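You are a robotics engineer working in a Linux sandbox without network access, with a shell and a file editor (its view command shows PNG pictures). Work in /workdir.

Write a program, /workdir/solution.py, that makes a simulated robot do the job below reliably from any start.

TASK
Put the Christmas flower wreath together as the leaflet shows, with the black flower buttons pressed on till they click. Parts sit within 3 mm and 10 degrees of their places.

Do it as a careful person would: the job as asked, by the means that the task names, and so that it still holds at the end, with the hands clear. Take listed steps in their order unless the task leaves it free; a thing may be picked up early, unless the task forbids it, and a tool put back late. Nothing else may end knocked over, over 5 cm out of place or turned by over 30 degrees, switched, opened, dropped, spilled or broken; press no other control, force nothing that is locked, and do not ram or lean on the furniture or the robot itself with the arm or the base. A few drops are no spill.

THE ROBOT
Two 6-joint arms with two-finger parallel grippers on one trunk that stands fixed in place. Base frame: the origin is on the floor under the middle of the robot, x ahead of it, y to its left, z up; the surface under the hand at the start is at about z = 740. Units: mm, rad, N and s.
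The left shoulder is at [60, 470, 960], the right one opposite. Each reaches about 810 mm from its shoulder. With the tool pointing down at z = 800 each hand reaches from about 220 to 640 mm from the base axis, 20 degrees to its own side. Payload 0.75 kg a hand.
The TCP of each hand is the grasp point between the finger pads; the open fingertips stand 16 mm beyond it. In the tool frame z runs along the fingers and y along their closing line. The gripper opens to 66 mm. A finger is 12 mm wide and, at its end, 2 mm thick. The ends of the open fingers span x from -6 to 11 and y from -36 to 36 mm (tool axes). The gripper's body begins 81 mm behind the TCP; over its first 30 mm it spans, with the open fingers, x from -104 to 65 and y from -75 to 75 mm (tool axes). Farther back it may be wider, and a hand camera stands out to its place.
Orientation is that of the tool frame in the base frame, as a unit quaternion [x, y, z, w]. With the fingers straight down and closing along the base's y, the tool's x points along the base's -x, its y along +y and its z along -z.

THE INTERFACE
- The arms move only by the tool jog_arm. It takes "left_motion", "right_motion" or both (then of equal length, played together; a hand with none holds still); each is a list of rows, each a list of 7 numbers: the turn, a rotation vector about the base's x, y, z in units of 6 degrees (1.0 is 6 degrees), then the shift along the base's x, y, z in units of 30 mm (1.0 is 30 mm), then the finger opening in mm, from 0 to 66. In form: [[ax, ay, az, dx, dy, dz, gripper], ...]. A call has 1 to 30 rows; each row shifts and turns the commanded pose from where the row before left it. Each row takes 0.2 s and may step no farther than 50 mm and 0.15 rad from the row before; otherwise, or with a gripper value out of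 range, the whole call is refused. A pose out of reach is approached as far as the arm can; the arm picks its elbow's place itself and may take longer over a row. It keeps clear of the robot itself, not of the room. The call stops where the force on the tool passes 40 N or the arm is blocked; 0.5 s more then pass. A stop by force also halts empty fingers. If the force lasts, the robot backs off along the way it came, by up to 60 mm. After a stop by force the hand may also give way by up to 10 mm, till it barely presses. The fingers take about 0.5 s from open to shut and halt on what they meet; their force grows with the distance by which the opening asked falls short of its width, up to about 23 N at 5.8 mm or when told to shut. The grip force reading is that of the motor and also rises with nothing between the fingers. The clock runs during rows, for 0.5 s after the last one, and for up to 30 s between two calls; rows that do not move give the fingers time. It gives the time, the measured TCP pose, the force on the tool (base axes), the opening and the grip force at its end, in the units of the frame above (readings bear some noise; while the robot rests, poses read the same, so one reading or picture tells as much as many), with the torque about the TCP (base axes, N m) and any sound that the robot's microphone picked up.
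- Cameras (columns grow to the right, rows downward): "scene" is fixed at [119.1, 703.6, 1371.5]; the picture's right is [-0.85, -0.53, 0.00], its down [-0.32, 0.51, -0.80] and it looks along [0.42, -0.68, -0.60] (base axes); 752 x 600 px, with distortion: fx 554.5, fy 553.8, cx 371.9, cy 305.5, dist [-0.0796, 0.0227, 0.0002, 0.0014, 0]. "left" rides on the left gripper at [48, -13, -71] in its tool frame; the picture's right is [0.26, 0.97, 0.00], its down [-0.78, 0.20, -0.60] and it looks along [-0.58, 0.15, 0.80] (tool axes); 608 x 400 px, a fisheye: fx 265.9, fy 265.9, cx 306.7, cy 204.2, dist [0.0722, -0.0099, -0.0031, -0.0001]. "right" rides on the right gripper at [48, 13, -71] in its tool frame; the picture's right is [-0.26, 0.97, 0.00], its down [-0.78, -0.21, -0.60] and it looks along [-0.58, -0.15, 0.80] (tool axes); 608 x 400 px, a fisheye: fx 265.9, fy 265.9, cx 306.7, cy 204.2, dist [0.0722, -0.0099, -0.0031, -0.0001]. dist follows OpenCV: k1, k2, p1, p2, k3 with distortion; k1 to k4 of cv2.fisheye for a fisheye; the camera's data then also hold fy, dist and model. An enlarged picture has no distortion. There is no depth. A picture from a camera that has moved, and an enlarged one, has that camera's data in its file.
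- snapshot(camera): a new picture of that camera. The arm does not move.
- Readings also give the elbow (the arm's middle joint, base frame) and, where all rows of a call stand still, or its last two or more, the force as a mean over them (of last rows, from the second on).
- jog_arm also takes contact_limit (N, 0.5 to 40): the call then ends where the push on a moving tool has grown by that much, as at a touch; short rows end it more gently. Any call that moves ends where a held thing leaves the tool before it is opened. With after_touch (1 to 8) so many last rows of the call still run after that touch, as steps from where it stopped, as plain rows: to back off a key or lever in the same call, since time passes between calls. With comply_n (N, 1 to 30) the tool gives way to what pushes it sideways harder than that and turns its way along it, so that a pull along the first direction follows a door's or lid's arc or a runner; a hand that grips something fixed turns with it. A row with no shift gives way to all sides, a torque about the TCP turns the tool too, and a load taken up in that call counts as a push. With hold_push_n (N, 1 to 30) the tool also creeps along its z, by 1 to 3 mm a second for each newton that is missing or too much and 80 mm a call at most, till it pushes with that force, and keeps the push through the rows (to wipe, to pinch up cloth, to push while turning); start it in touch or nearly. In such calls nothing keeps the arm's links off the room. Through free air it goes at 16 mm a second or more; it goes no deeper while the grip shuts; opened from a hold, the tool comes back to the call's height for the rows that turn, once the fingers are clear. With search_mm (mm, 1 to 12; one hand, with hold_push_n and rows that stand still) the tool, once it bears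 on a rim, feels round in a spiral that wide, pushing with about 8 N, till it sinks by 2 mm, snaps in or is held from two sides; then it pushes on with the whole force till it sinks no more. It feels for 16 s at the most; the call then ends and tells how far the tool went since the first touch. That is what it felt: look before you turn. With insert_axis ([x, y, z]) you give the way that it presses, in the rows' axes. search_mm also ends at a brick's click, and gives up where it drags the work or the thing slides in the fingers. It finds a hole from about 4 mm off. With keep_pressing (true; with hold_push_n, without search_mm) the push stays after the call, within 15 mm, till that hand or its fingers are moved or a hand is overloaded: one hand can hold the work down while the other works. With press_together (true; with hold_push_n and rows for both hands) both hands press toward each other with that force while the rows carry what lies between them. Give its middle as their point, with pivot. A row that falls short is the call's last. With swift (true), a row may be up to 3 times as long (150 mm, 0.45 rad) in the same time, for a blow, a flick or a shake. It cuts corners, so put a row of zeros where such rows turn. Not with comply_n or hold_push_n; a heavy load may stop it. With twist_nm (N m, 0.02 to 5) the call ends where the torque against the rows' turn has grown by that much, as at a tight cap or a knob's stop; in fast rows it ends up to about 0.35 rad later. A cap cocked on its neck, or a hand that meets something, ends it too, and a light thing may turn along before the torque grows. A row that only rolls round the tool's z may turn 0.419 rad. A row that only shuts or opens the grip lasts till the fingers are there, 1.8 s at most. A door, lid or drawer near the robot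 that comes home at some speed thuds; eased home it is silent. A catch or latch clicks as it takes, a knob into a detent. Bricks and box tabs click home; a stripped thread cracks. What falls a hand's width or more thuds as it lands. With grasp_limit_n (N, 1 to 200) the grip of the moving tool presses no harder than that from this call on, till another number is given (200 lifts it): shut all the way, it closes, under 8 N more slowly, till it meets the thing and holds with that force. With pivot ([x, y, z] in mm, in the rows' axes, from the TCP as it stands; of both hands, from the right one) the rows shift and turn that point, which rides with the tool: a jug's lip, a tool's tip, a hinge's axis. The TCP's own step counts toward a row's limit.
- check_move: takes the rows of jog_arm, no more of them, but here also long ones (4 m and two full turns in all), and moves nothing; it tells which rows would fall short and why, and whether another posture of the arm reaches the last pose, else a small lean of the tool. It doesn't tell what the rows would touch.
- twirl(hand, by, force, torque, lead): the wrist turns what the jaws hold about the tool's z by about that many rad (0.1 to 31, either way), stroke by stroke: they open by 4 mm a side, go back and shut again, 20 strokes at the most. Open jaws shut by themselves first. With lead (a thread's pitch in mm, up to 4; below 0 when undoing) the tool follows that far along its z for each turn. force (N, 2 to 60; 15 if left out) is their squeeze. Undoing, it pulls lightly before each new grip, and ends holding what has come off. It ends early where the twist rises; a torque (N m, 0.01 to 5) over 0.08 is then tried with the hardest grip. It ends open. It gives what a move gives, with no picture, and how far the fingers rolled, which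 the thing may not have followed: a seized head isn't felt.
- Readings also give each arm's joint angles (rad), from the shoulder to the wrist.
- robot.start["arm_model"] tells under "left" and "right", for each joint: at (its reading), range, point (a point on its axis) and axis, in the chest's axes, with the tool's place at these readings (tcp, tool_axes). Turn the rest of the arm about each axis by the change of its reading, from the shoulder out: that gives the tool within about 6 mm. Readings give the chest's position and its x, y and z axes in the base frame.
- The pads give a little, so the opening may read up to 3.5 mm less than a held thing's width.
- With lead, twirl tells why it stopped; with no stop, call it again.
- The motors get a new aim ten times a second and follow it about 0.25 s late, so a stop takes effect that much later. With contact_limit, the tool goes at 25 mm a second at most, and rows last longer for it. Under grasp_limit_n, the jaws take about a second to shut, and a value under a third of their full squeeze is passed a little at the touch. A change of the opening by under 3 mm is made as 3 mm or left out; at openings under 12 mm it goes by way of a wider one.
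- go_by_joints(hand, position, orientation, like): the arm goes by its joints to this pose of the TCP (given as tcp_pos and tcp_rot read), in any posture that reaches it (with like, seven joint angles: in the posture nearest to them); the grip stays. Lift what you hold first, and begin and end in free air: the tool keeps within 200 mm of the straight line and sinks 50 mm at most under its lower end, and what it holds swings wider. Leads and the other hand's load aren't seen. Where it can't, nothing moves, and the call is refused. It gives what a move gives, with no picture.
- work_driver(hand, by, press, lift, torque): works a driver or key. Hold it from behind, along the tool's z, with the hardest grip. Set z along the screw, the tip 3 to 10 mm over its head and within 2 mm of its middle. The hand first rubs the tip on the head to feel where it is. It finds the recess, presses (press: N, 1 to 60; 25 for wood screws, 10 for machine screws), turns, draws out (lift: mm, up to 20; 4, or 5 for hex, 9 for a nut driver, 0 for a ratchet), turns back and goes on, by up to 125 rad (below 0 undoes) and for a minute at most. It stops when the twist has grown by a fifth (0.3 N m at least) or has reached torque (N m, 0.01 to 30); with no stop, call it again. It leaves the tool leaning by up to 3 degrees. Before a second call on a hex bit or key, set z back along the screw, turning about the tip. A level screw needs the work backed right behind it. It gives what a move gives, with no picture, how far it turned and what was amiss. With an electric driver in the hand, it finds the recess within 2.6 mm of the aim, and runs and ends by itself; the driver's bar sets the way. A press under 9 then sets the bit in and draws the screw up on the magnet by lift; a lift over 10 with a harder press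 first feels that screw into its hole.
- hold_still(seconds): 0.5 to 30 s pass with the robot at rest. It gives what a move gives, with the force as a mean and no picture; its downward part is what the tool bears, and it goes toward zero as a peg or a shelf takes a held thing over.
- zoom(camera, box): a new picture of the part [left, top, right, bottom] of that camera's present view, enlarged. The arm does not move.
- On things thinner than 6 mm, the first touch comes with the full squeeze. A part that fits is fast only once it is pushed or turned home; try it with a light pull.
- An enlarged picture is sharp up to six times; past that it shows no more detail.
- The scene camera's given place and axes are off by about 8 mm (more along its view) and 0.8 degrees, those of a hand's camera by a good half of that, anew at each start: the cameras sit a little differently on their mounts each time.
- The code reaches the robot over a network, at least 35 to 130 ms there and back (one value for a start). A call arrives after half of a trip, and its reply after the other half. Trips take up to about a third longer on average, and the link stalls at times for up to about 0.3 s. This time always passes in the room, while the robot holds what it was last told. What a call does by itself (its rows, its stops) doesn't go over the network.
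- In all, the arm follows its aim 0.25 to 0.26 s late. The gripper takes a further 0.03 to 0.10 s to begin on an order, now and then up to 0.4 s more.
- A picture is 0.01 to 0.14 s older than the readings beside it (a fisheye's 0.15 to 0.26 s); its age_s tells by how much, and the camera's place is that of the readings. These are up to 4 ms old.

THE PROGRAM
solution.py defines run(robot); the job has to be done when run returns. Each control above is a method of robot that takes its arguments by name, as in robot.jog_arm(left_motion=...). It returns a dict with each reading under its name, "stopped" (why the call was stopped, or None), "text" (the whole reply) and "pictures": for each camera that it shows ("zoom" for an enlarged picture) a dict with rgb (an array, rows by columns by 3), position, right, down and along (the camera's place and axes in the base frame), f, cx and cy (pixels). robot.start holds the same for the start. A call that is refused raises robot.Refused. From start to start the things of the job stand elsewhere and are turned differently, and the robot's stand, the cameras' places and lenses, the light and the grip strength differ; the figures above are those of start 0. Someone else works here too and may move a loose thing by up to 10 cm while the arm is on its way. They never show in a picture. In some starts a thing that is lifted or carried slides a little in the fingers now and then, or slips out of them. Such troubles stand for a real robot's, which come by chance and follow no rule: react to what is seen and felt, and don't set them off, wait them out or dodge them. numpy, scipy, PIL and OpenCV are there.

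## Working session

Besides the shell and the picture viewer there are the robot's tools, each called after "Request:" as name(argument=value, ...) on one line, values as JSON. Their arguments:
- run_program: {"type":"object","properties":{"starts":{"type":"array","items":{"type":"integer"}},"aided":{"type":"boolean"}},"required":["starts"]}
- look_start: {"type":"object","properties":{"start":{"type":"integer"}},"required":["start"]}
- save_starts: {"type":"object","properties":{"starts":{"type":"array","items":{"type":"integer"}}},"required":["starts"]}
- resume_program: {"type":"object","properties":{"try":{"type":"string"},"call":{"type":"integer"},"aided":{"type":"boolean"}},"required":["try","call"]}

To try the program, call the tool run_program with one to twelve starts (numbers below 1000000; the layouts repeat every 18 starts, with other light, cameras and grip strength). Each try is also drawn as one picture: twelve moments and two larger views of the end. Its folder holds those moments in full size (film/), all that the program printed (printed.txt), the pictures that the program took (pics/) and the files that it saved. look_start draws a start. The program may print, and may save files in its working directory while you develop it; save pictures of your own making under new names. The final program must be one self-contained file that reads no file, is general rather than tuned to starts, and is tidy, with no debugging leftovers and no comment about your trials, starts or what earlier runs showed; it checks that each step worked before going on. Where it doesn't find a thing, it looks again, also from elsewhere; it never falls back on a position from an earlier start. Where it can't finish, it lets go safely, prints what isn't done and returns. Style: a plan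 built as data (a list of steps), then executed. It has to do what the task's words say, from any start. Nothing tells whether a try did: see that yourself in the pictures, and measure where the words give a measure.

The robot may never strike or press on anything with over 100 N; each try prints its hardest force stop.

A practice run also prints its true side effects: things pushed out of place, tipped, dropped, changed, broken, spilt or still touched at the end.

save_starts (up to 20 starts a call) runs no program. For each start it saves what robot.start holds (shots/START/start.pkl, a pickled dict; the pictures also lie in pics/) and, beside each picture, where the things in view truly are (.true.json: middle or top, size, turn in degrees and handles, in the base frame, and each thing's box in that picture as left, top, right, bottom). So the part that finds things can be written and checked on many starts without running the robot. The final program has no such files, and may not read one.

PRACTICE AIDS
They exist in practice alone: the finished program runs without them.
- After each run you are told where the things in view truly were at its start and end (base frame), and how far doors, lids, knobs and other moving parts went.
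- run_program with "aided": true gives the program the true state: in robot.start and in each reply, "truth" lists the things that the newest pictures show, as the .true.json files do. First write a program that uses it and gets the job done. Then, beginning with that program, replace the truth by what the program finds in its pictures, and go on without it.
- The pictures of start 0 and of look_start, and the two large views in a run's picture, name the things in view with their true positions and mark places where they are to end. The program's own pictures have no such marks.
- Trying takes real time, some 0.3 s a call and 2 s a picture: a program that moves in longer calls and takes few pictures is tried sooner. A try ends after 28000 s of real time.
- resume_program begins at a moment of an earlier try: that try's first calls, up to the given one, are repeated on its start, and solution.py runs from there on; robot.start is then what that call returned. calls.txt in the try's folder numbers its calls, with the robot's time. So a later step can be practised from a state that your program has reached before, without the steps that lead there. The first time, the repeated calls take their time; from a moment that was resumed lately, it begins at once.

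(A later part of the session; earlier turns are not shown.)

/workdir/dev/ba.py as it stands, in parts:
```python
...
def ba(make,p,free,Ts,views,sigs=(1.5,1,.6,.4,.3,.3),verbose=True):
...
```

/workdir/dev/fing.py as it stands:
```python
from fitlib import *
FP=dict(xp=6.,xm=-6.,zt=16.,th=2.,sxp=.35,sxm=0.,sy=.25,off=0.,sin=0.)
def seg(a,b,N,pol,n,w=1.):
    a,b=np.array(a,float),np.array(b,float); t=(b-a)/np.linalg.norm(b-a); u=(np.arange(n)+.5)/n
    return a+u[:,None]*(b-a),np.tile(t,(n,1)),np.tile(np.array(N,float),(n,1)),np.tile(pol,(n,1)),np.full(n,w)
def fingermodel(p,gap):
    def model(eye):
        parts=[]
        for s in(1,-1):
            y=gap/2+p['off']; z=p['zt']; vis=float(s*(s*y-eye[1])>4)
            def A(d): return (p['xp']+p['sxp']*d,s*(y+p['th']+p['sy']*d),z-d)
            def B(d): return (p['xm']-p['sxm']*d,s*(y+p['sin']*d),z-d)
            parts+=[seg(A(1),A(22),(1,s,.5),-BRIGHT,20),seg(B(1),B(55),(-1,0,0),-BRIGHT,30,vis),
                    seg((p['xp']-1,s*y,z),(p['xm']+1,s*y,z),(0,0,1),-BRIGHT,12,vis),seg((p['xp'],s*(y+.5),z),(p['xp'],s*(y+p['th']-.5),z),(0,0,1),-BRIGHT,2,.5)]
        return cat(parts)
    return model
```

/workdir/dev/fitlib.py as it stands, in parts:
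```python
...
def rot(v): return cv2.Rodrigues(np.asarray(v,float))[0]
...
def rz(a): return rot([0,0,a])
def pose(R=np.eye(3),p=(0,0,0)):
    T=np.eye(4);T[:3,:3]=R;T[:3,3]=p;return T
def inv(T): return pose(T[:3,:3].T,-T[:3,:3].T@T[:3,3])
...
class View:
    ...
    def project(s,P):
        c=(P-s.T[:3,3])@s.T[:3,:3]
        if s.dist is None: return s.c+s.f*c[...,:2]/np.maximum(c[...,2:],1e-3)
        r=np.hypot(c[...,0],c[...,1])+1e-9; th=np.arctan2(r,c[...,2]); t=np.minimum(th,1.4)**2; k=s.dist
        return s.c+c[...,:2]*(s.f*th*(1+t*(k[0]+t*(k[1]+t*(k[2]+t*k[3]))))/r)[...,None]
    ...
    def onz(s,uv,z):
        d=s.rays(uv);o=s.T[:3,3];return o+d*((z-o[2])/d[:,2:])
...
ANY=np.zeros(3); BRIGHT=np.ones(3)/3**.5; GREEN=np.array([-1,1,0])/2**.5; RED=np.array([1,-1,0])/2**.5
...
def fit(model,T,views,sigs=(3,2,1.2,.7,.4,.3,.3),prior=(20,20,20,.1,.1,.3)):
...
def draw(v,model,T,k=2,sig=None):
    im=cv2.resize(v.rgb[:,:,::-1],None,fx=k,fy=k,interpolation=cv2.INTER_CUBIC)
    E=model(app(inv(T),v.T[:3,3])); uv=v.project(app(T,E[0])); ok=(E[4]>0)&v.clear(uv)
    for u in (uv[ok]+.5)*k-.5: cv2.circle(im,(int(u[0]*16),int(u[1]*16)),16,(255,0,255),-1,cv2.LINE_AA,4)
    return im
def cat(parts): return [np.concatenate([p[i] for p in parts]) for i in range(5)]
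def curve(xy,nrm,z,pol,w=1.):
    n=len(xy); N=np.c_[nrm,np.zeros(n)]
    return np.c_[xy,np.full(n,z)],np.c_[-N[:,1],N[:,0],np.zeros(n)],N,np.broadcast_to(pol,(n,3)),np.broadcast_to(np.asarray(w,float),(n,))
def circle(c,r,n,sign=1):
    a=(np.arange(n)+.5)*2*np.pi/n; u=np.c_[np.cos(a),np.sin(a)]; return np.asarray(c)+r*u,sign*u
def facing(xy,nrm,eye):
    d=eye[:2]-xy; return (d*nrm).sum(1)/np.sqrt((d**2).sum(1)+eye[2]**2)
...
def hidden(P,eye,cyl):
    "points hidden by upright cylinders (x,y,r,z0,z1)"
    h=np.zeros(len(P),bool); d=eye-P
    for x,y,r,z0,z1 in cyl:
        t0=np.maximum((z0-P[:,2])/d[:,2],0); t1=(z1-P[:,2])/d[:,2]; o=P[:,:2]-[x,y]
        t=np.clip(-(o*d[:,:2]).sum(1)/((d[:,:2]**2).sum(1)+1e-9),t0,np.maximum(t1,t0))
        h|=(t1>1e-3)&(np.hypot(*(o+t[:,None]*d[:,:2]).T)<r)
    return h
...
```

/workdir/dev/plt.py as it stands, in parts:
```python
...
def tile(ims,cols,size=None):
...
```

View /workdir/pics/a.png

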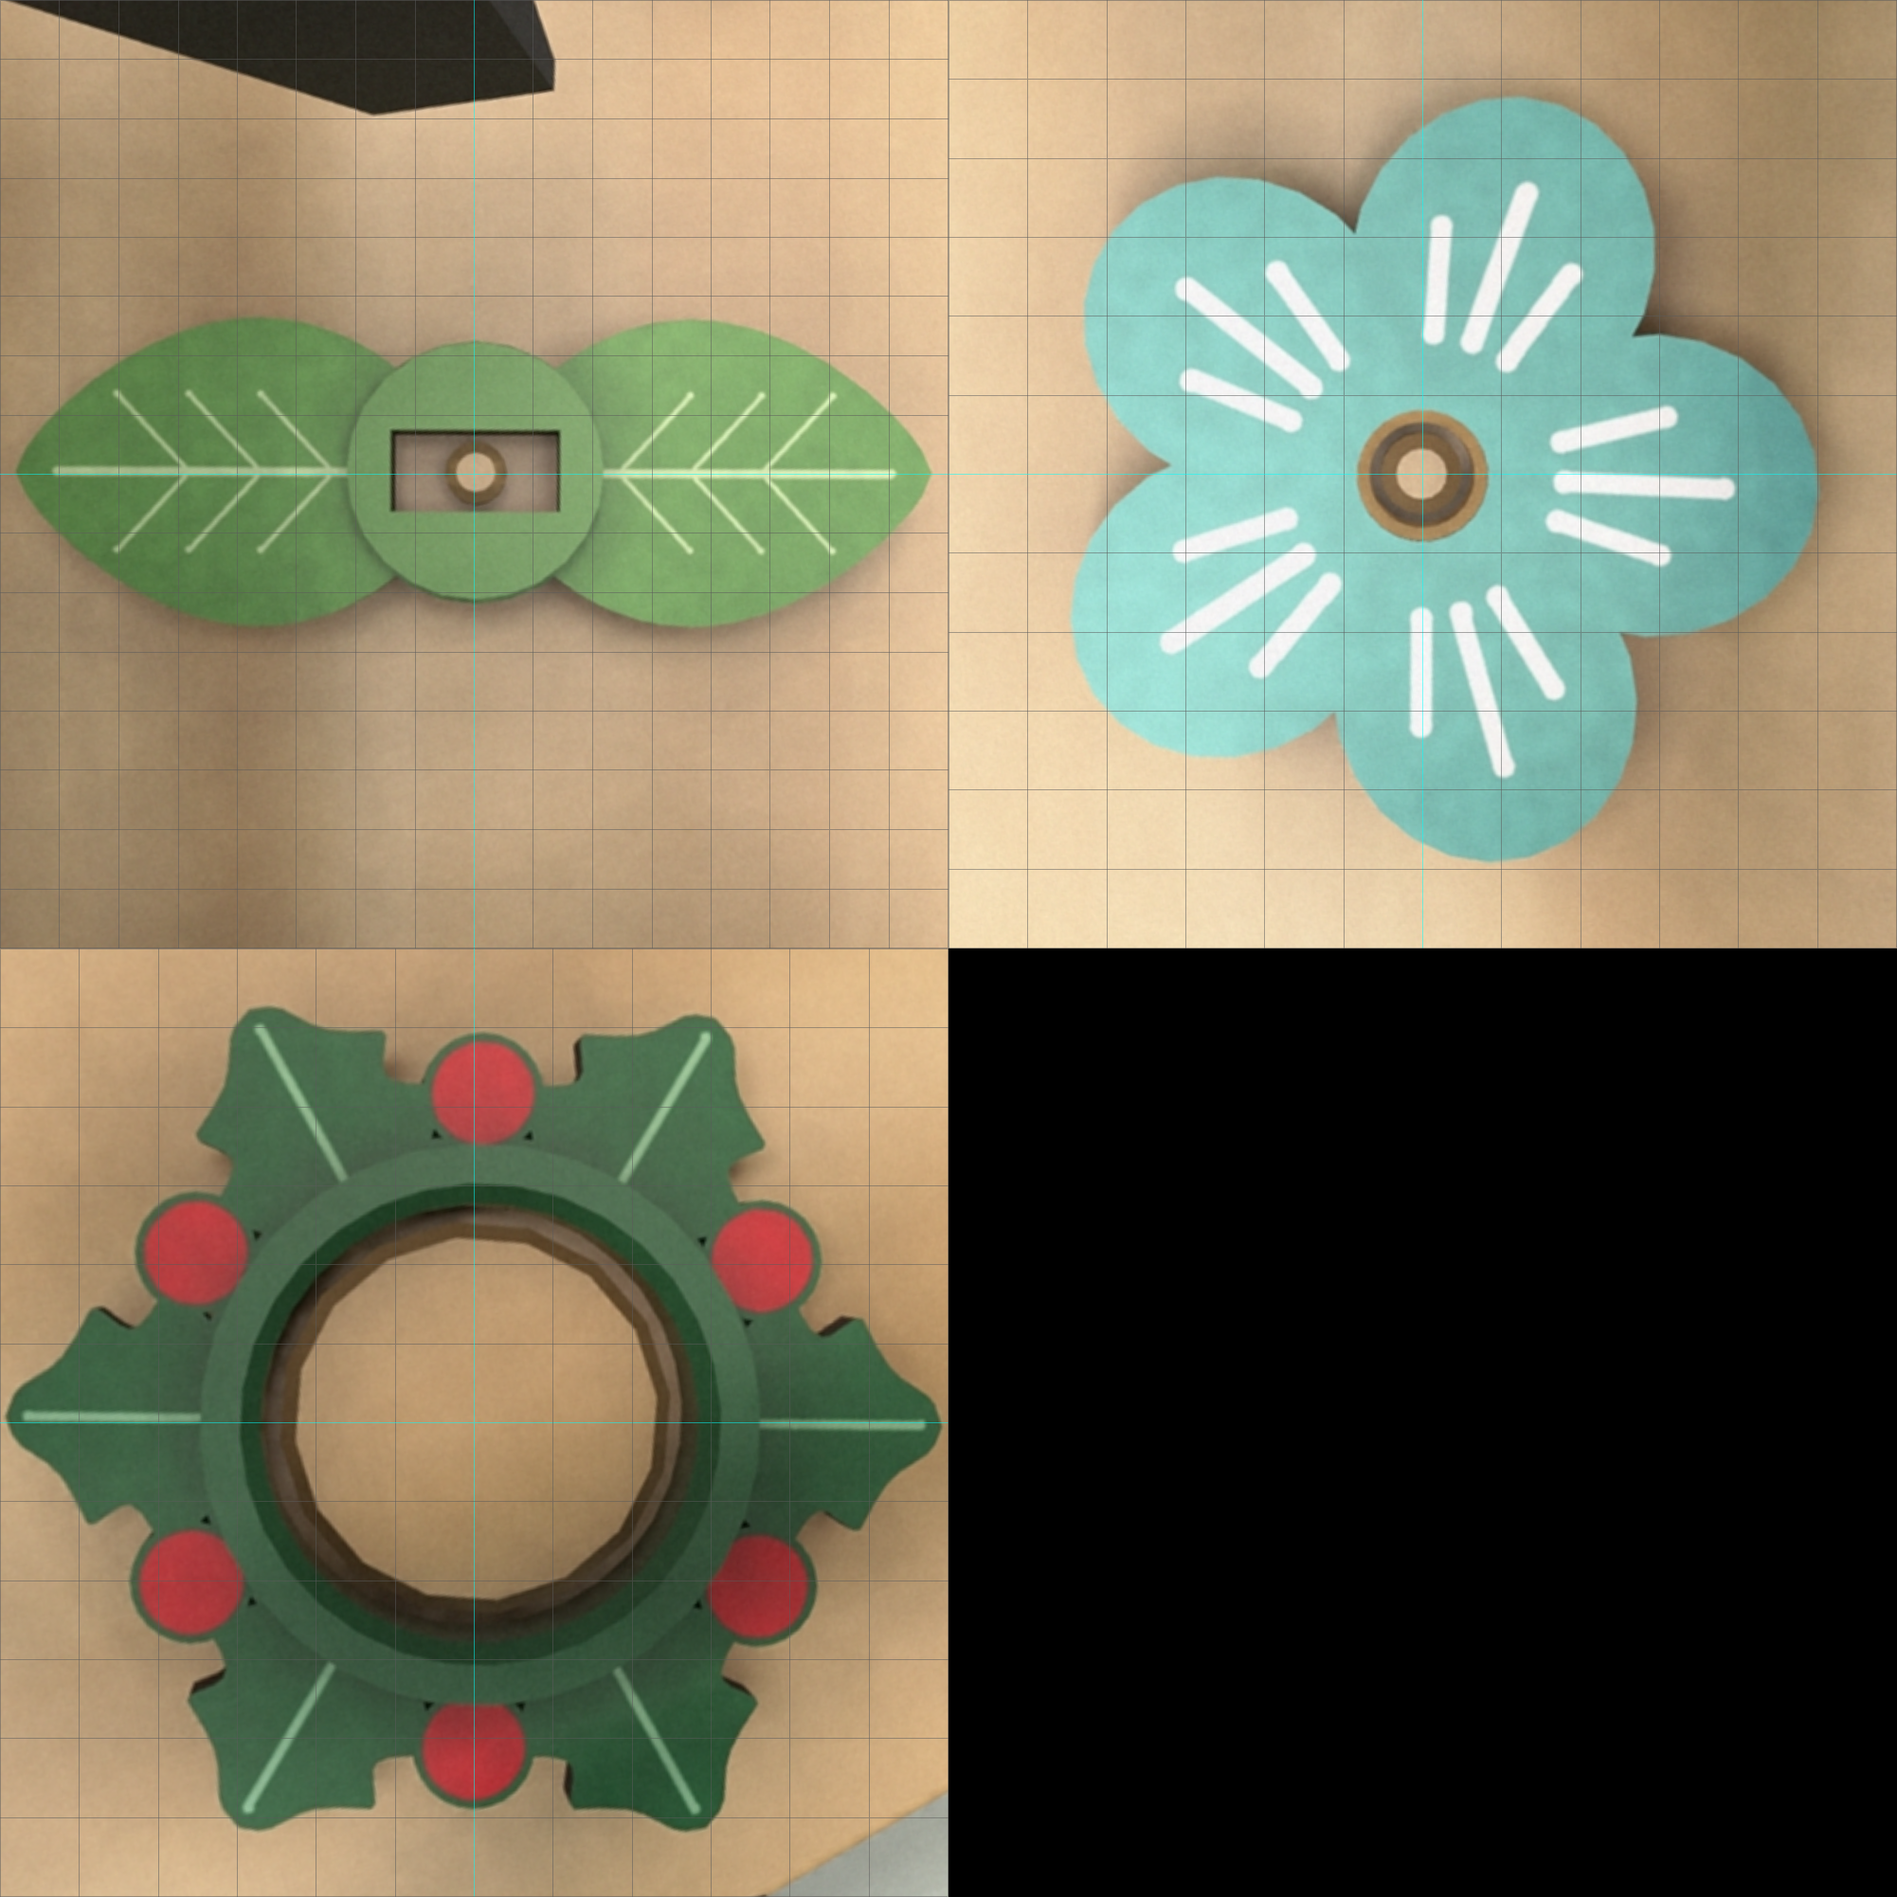

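```bash
cd /workdir; cat > dev/parts.py <<'E'
from fitlib import *
def walk(pts,step,n=None):
    "samples and right-hand normals of a polyline"
    pts=np.array(pts,float); d=np.diff(pts,axis=0); L=np.r_[0,np.cumsum(np.linalg.norm(d,axis=1))]
    n=n or max(1,round(L[-1]/step)); s=(np.arange(n)+.5)*L[-1]/n
    xy=np.c_[np.interp(s,L,pts[:,0]),np.interp(s,L,pts[:,1])]; t=d[np.searchsorted(L,s)-1]
    return xy,np.c_[t[:,1],-t[:,0]]/np.linalg.norm(t,axis=1)[:,None]
def around(c,k,mirror=True):
    xy,n=c
    if mirror: xy,n=np.r_[xy,xy*[1,-1]],np.r_[n,n*[1,-1]]
    Rs=[rz(2*np.pi*i/k)[:2,:2].T for i in range(k)]
    return np.vstack([xy@R for R in Rs]),np.vstack([n@R for R in Rs])
def stroke(a,b,w,n):
    xy,N=walk([a,b],1,n); return np.r_[xy+N*w/2,xy-N*w/2],np.r_[N,-N]
def both(*c): return np.vstack([x[0] for x in c]),np.vstack([x[1] for x in c])
def plate(c,z,eye,pol=BRIGHT):
    f=facing(*c,eye)
    return [curve(*c,z,np.where(f[:,None]>.05,pol,ANY),np.where(np.abs(f-.03)<.06,.3,1)),curve(*c,0,ANY,(f>.2)*.3)]
LP=dict(h=5.,H=8.,boss=10.5,sx=7.,sy=3.35,w1=11.1,w2=12.6,w3=13.05,w4=12.4,w5=10.7,w6=8.1,w7=4.8,w8=2.2,v0=12.3,vp=6.,vx=5.9,vy=6.55)
def leafmodel(p):
    out=around(walk([(38.5,0),(37.4,p['w8']),(35,p['w7']),(31.2,p['w6']),(27.1,p['w5']),(23,p['w4']),(18.4,p['w3']),(14.7,p['w2']),(10.5,p['w1']),(8,9.6)],1.5,24),2)
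    veins=around(both(*[stroke((p['v0']+i*p['vp']+1.5/6*p['vx'],1.5/6*p['vy']),(p['v0']+i*p['vp']+p['vx'],p['vy']),.55,3) for i in range(3)]),2)
    rib=around(stroke((13,0),(35,0),.85,10),2,False)
    slot=around(both(walk([(0,p['sy']),(p['sx']-.5,p['sy'])],1,5),walk([(p['sx'],p['sy']-.5),(p['sx'],0)],1,3)),2)
    boss=circle((0,0),p['boss'],40)
    def model(eye):
        E=cat(plate(out,p['h'],eye)+[curve(*veins,p['h'],BRIGHT,.5),curve(*rib,p['h'],BRIGHT,.7)])
        E[4]=E[4]*~hidden(E[0],eye,[(0,0,p['boss']+.5,0,p['H'])])
        return cat([E,curve(*slot,p['H'],BRIGHT),curve(*boss,p['H'],ANY,.5)])
    return model
WP=dict(h=8.,a=11.,b=9.6,hole=4.15,s=15.5,w=1.4,r0=8.9,r1=19.3,r2=15.9)
def flowermodel(p):
    t=np.linspace(0,1.52,20); out=around(walk(np.c_[25-p['a']+p['a']*np.cos(t),p['b']*np.sin(t)],1,11),5)
    u=np.array([np.cos(np.radians(p['s'])),np.sin(np.radians(p['s']))])
    st=both(around(stroke(u*9.3,u*15.5,p['w'],3),5),around(stroke((9.3,0),(19,0),p['w'],5),5,False))
    ends=around((np.array([[p['r0']-.7,0],[p['r1']+.7,0]]),np.array([[-1.,0],[1,0]])),5,False)
    hole=circle((0,0),p['hole'],20,-1)
    return lambda eye:cat(plate(out,p['h'],eye)+[curve(*st,p['h'],BRIGHT,.7),curve(*ends,p['h'],BRIGHT,.5),curve(*hole,p['h'],ANY)])
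CP=dict(h=6.,H=10.,br=20.7,b=3.25,bo=3.75,hub=17.2,bore=14.6,y1=1.6,y2=3.5,y3=6.5,x4=21.9,y4=5.4)
def collarmodel(p):
    u=np.array([3**.5/2,.5]); t=np.radians(np.linspace(-40,30,6))
    out=around(both(walk([(29.5,0),(28.7,p['y1']),(26.3,p['y2']),(24.3,p['y3'])],1,7),walk([(24.1,p['y3']),(p['x4'],p['y4'])],1,2),walk(u*p['br']+p['bo']*np.c_[np.cos(t),np.sin(t)],1,3)),6)
    berry=around(circle(u*p['br'],p['b'],14),6,False); vein=around(stroke((19,0),(28,0),.7,5),6,False)
    hub=circle((0,0),p['hub'],48); bore=circle((0,0),p['bore'],48,-1)
    def model(eye):
        E=cat(plate(out,p['h'],eye,GREEN)+[curve(*berry,p['h'],RED),curve(*vein,p['h'],BRIGHT,.7)])
        E[4]=E[4]*~hidden(E[0],eye,[(0,0,p['hub']+.5,0,p['H'])])
        return cat([E,curve(*hub,p['H'],BRIGHT,(facing(*hub,eye)>.1)*.5),curve(*bore,p['H'],BRIGHT,(facing(*bore,eye)>.05)*.5)])
    return model
def lathe(profile,eye,pol,n=60):
    "silhouette of a convex body of revolution, profile [(r,z)]"
    a=np.arange(48)*np.pi/24; P=np.vstack([np.c_[r*np.cos(a),r*np.sin(a),np.full(48,z)] for r,z in profile]); c=P.mean(0)
    w=(c-eye)/np.linalg.norm(c-eye); u=np.cross(w,[.6,.8,0]); u/=np.linalg.norm(u); v=np.cross(w,u); d=P-eye
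    uv=np.c_[d@u,d@v]/(d@w)[:,None]; k=cv2.convexHull((uv*1e3).astype(np.float32),returnPoints=False).ravel(); k=np.roll(k,-k.argmin()); k=np.r_[k,k[0]]
    L=np.r_[0,np.cumsum(np.linalg.norm(np.diff(uv[k],axis=0),axis=1))]; s=(np.arange(n)+.5)*L[-1]/n
    X=np.stack([np.interp(s,L,P[k,i]) for i in range(3)],1); t=np.diff(P[k],axis=0)[np.searchsorted(L,s)-1]; t/=np.linalg.norm(t,axis=1)[:,None]
    N=np.cross(t,X-eye); N*=np.sign((N*(X-c)).sum(1))[:,None]/np.linalg.norm(N,axis=1)[:,None]
    return X,t,N,np.tile(pol,(n,1)),np.ones(n)
BP=dict(r=7.5,z1=11.,r2=6.7,z2=13.5,r3=3.5,z3=14.6)
def buttonmodel(p): return lambda eye:list(lathe([(p['r'],0),(p['r'],p['z1']),(p['r2'],p['z2']),(p['r3'],p['z3']),(.3,15)],eye,-BRIGHT))
E
cat > dev/v12.py <<'E'
import pickle,sys,glob
sys.path.insert(0,'dev'); import plt
from parts import *
from ba import ba
np.set_printoptions(linewidth=200,suppress=True,precision=2)
log=[e for e in pickle.load(open('runs/004_start0/log.pkl','rb')) if e[0]=='pic']
V=[View(e[3]) for e in log]; ims=[]
for name,mk,p,i0,h,others in(('leaf',leafmodel,LP,1,5,[(3,(320,288),8),(4,(305,243),8),(6,(310,262),8),(7,(300,235),8)]),('flower',flowermodel,WP,11,8,[(9,(280,308),8),(13,(237,288),8)]),('collar',collarmodel,CP,35,6,[(37,(224,305),10)])):
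    T=pickle.load(open(f'/tmp/T{i0}.pkl','rb'))@pose(p=(0,0,-h)); Ts=[];vs=[]
    T=fit(mk(p),T,[V[i0]])[0]; Ts.append(T);vs.append([V[i0]])
    for i,c,z in others:
        best=[]
        for dz in(-4,0,4):
          for a in(-.06,0,.06):
            P=V[i].onz([c],756+z+dz)[0]; best.append(fit(mk(p),pose(rz(a)@T[:3,:3],P-T[:3,2]*z),[V[i]],sigs=(2,1.5,1,1,.7,.5,.3,.2)))
        b=max(best,key=lambda r:r[1]); print(name,i,b[0][:3,3],b[0][:3,2],b[1]); Ts.append(b[0]);vs.append([V[i]])
    free=[k for k in p if k not in()]
    p,Ts=ba(mk,p,free,Ts,vs,sigs=(1,.7,.5,.3,.2,.15,.15))
    ims+=[draw(v[0],mk(p),T,1) for v,T in zip(vs,Ts)]
Ts=[];vs=[]
for i,c in((15,(230,235)),(17,(290,310))):
    P=V[i].onz([c],763)[0]; b=fit(buttonmodel(BP),pose(p=P-[0,0,7.5]),[V[i]],prior=(9,9,5,.03,.03,.01)); print(b[0][:3,3],b[0][:3,2],b[1]); ims.append(draw(V[i],buttonmodel(BP),b[0],1))
cv2.imwrite('pics/a.png',plt.tile(ims,4))
E
python dev/v12.py
```

```text
leaf 3 [384.94 254.83 756.86] [-0.01 -0.    1.  ] 0.6467190254000137
leaf 4 [385.23 254.39 757.79] [-0.04  0.02  1.  ] 0.7502612637236388
leaf 6 [386.4  252.52 753.76] [-0.01  0.01  1.  ] 0.7014814022433197
leaf 7 [386.05 254.02 752.8 ] [-0.01  0.01  1.  ] 0.6641875053878558
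h=4.56(0.06) H=8.10(0.06) boss=10.49(0.04) sx=6.94(0.03) sy=3.37(0.02) w1=11.23(0.05) w2=12.66(0.05) w3=12.99(0.06) w4=12.39(0.07) w5=10.76(0.08) w6=8.37(0.09) w7=5.15(0.10) w8=2.44(0.20) v0=12.02(0.10) vp=6.01(0.04) vx=5.97(1.24) vy=6.48(1.34) q 0.6246542313581595
flower 9 [474.21 271.06 759.05] [-0.02  0.    1.  ] 0.9271784957547451
flower 13 [470.86 265.98 759.32] [-0.01  0.01  1.  ] 0.9216858217767543
h=7.88(0.33) a=10.37(0.18) b=9.50(0.04) hole=4.15(0.02) s=15.98(0.08) w=1.36(0.03) r0=9.01(0.07) r1=19.09(0.07) r2=15.90(1.83) q 0.7444788904938535
collar 37 [ 449.94 -305.64  760.34] [ 0.01 -0.05  1.  ] 0.807158804575244
h=4.56(0.09) H=8.08(0.13) br=20.62(0.04) b=3.21(0.02) bo=3.87(0.03) hub=17.28(0.12) bore=14.82(0.05) y1=1.82(0.08) y2=3.44(0.06) y3=6.81(0.08) x4=21.89(1.54) y4=5.42(0.98) q 0.7414252128550547
[466.58 328.85 755.29] [ 0.01 -0.01  1.  ] 0.47857566432334503
[467.2  335.38 751.87] [-0.02  0.01  1.  ] 0.8811844364598655
```

View /workdir/pics/a.png

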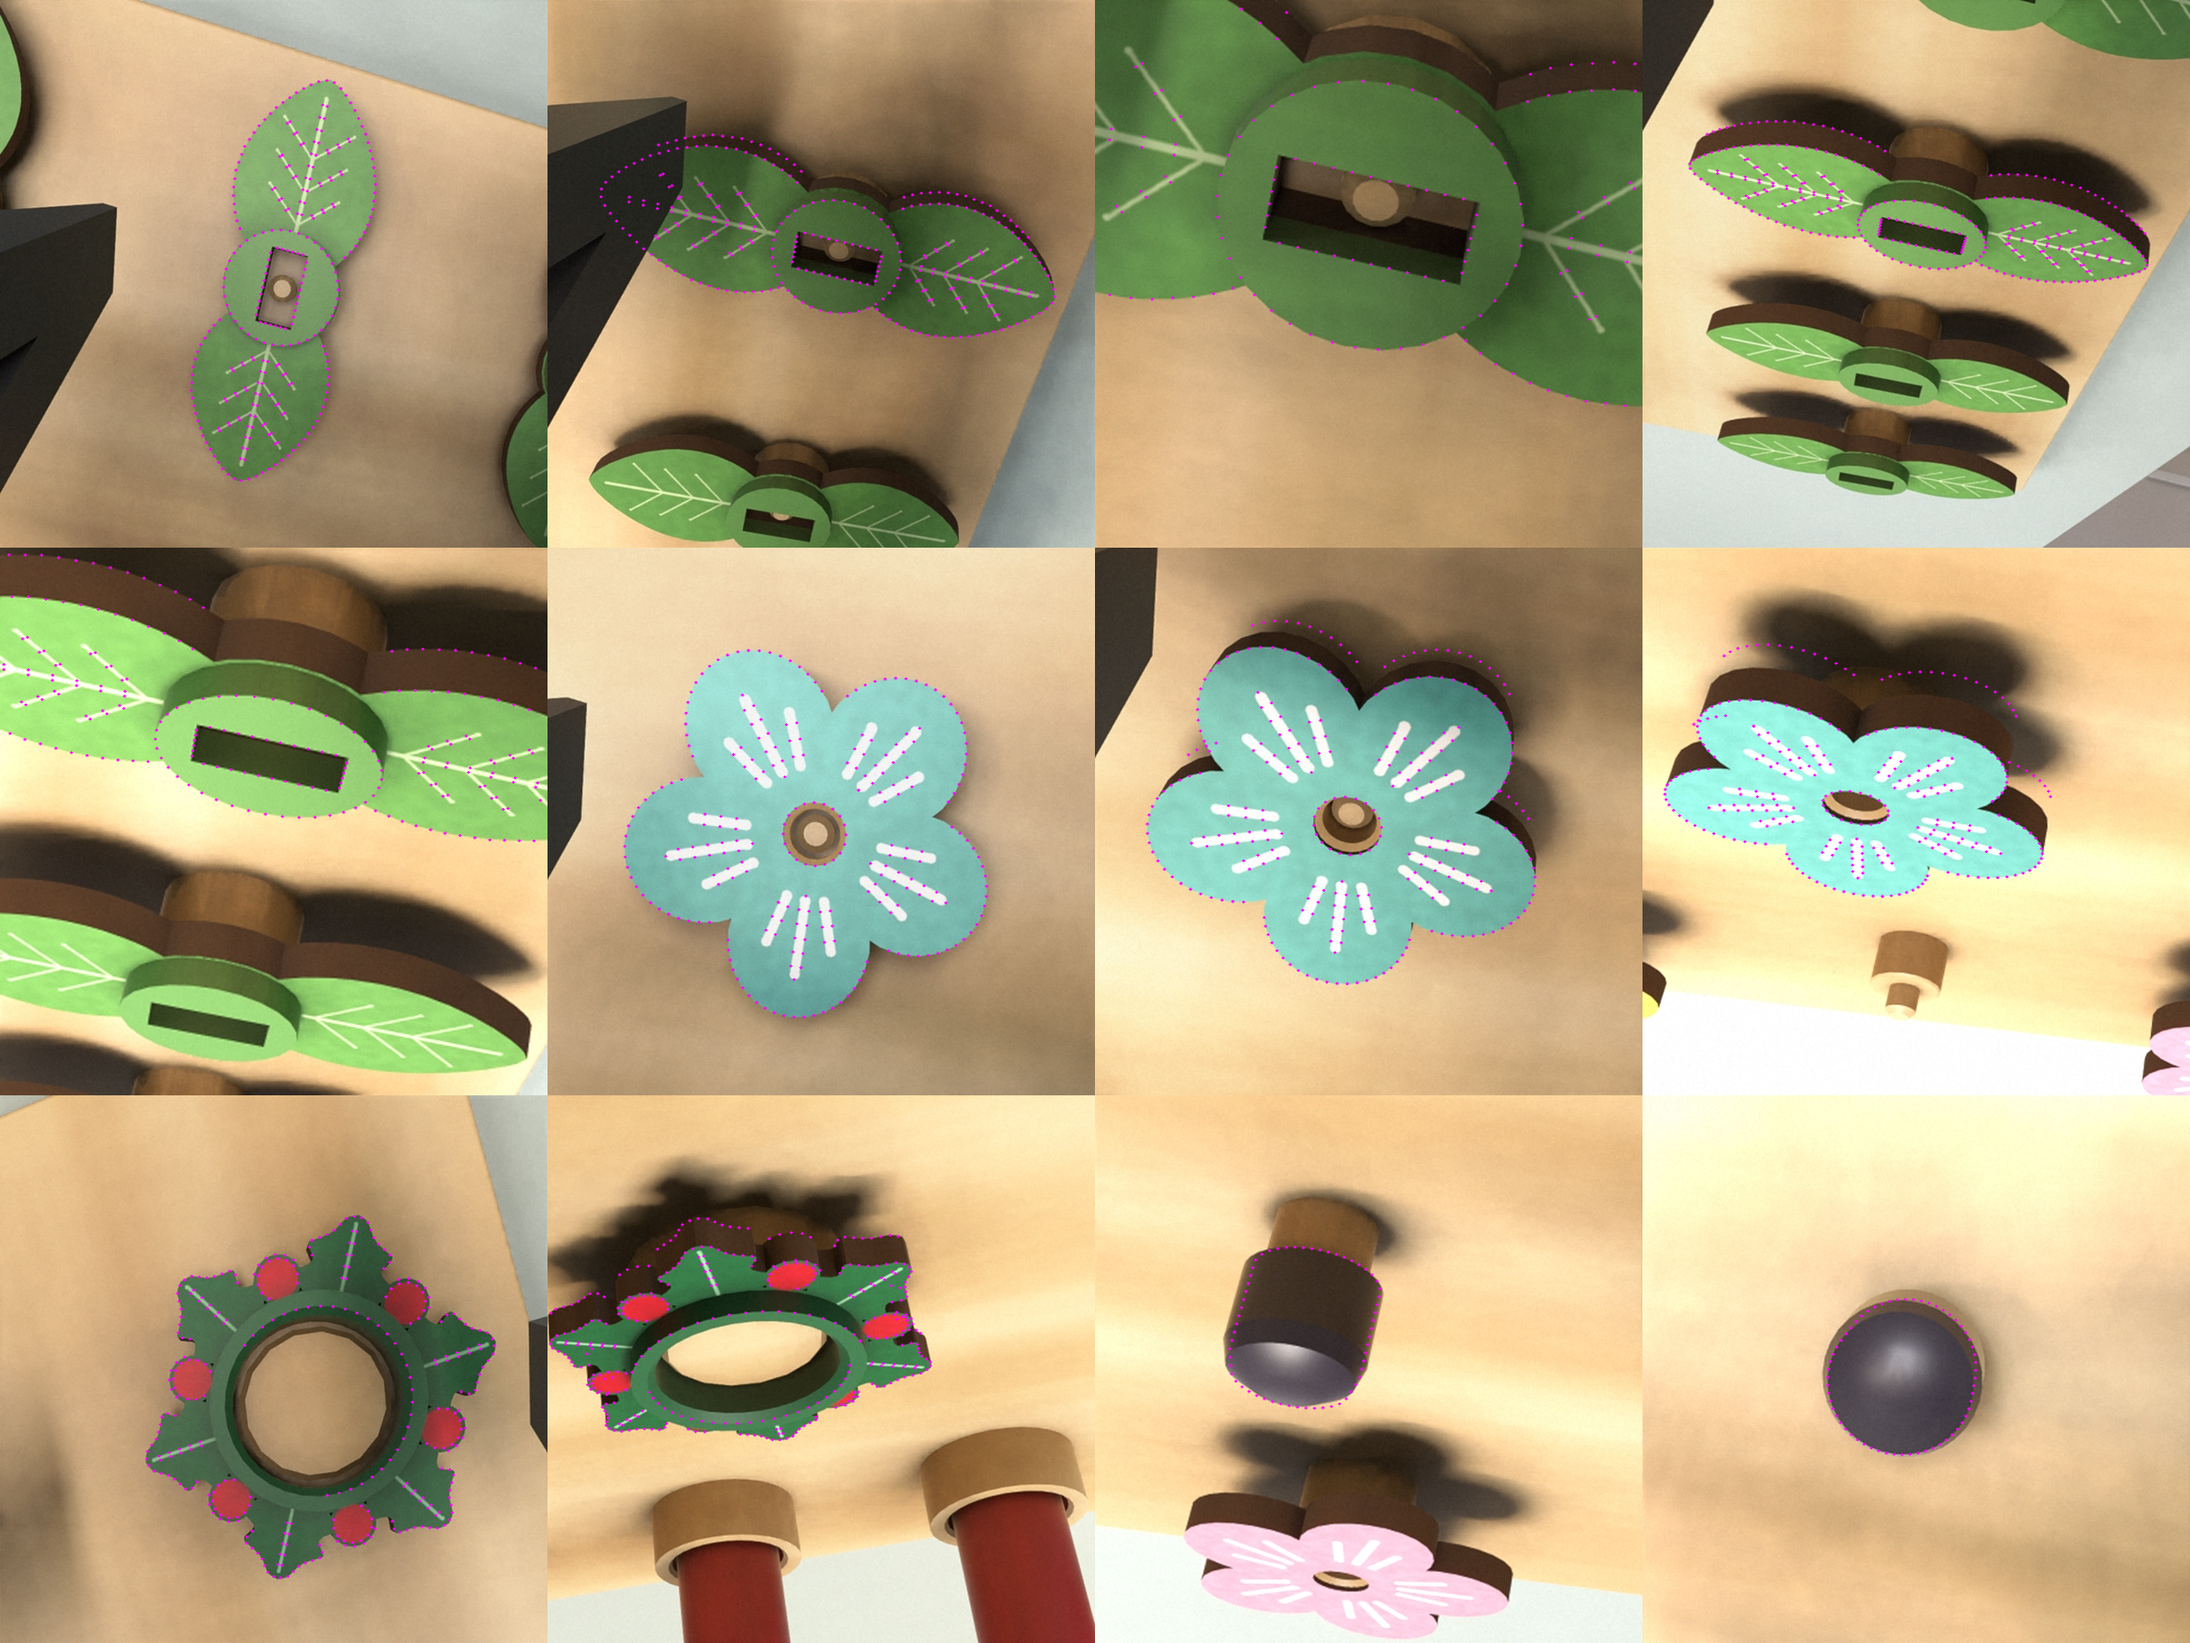

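```bash
cd /workdir; cat > dev/v13.py <<'E'
import pickle,sys,glob,json
sys.path.insert(0,'dev'); import plt
from parts import *
from fing import *
from ba import ba
from scipy.optimize import minimize
np.set_printoptions(linewidth=200,suppress=True,precision=2)
seen=set()
for f in glob.glob('shots/*/pics/*.true.json'):
    for t in json.load(open(f))['things']: seen.add((t['name'],tuple(t['size']),tuple(t['foot_top_z'])))
print(sorted(seen))
log=[e for e in pickle.load(open('runs/004_start0/log.pkl','rb')) if e[0]=='pic']
V=[View(e[3]) for e in log]; ims=[]
p=dict(r=8,z1=11,r2=7.2,z2=13.3,r3=3.6,z3=14.6)
P=V[15].onz([(230,235)],763)[0]; T=fit(buttonmodel(p),pose(p=P-[0,0,7.5]),[V[15]],prior=(9,9,5,.02,.02,.01))[0]
p,Ts=ba(buttonmodel,p,list(p),[T],[[V[15]]],sigs=(.7,.5,.3,.2,.15,.15)); ims.append(draw(V[15],buttonmodel(p),Ts[0],1)); print(Ts[0][:3,3])
# finger mask
log=[e for e in pickle.load(open('runs/007_start17/log.pkl','rb')) if e[0]=='pic']
VF,G=pickle.load(open('/tmp/F.pkl','rb'))
Tc=inv(pose(np.diag([-1.,1,-1]),(2.32,0,16)))@inv(pose(rot(np.radians([.14,0,-.17])),(5.28,.49,2.25)))@VF[0].T; print(Tc)
W=[]
for i in(23,25,27,29,31):
    v=View(log[i][3]); v.T=Tc; W.append((v,log[i][4]['left_finger_gap']))
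def mask(v,g,x):
    m=np.zeros((400,608),np.uint8)
    for s in(1,-1):
        wedge=[(xx,s*(g/2+yy),d) for d in np.linspace(0,x[6],9) for xx in(-4.9-.185*d,4.9+.375*d) for yy in(.1*d,1.9+.45*d)]
        a=np.linspace(0,6.3,16); hump=[(x[0]+x[2]*np.cos(t),s*(g/2+yy),x[1]+x[2]*np.sin(t)) for t in a for yy in np.linspace(x[3],x[4],5)]
        base=[(xx,s*(g/2+yy),d) for xx in(x[0],0,x[7]) for yy in(x[3],x[5]) for d in(x[6],x[6]+15)]
        for P in(wedge,hump,base): cv2.fillConvexPoly(m,cv2.convexHull(v.project(np.array(P)).astype(np.int32)),1)
    return m
dark=[(cv2.GaussianBlur(v.rgb,(0,0),1).max(2)<100) for v,g in W]
yy,xx=np.mgrid[:400,:608]; inside=np.hypot(xx-306.7,yy-204.2)<300
def cost(x): return sum((((m:=mask(v,g,x))>0)&~d&inside).sum()+3*((m==0)&d&inside).sum() for (v,g),d in zip(W,dark))
r=minimize(cost,[-15,60,10,6,30,35,70,32],method='Powell',options=dict(xtol=.1,maxfev=900)); print(r.x,r.fun)
for v,g in W:
    im=v.rgb[:,:,::-1].copy(); cv2.drawContours(im,cv2.findContours(mask(v,g,r.x),1,1)[0],-1,(255,0,255),1); ims.append(im)
cv2.imwrite('pics/a.png',plt.tile(ims,3))
E
python dev/v13.py
```

```text
[('holly collar', (59.0, 51.0, 10.0), (756.0, 766.0)), ('orange wooden flower', (47.0, 48.0, 8.0), (756.0, 764.0)), ('pink wooden flower', (47.0, 48.0, 8.0), (756.0, 764.0)), ('red battery candle', (21.0, 21.0, 93.0), (748.0, 841.0)), ('teal wooden flower', (47.0, 48.0, 8.0), (756.0, 764.0)), ('wooden leaf pair', (77.0, 26.0, 8.0), (756.0, 764.0)), ('wreath ring', (245.0, 267.0, 37.0), (740.0, 777.0)), ('yellow wooden flower', (47.0, 48.0, 8.0), (756.0, 764.0))]
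r=8.46(0.34) z1=9.64(0.53) r2=7.64(0.34) z2=12.34(0.53) r3=4.36(0.72) z3=14.45(0.68) q 0.9907744625752793
[472.18 328.13 752.92]
[[ -0.25   0.78   0.58 -40.59]
 [  0.97   0.2    0.15 -11.96]
 [  0.     0.6   -0.8   88.6 ]
 [  0.     0.     0.     1.  ]]
[-12.72  65.4   10.42   6.9   26.39  29.25  70.33  26.61] 63331
```

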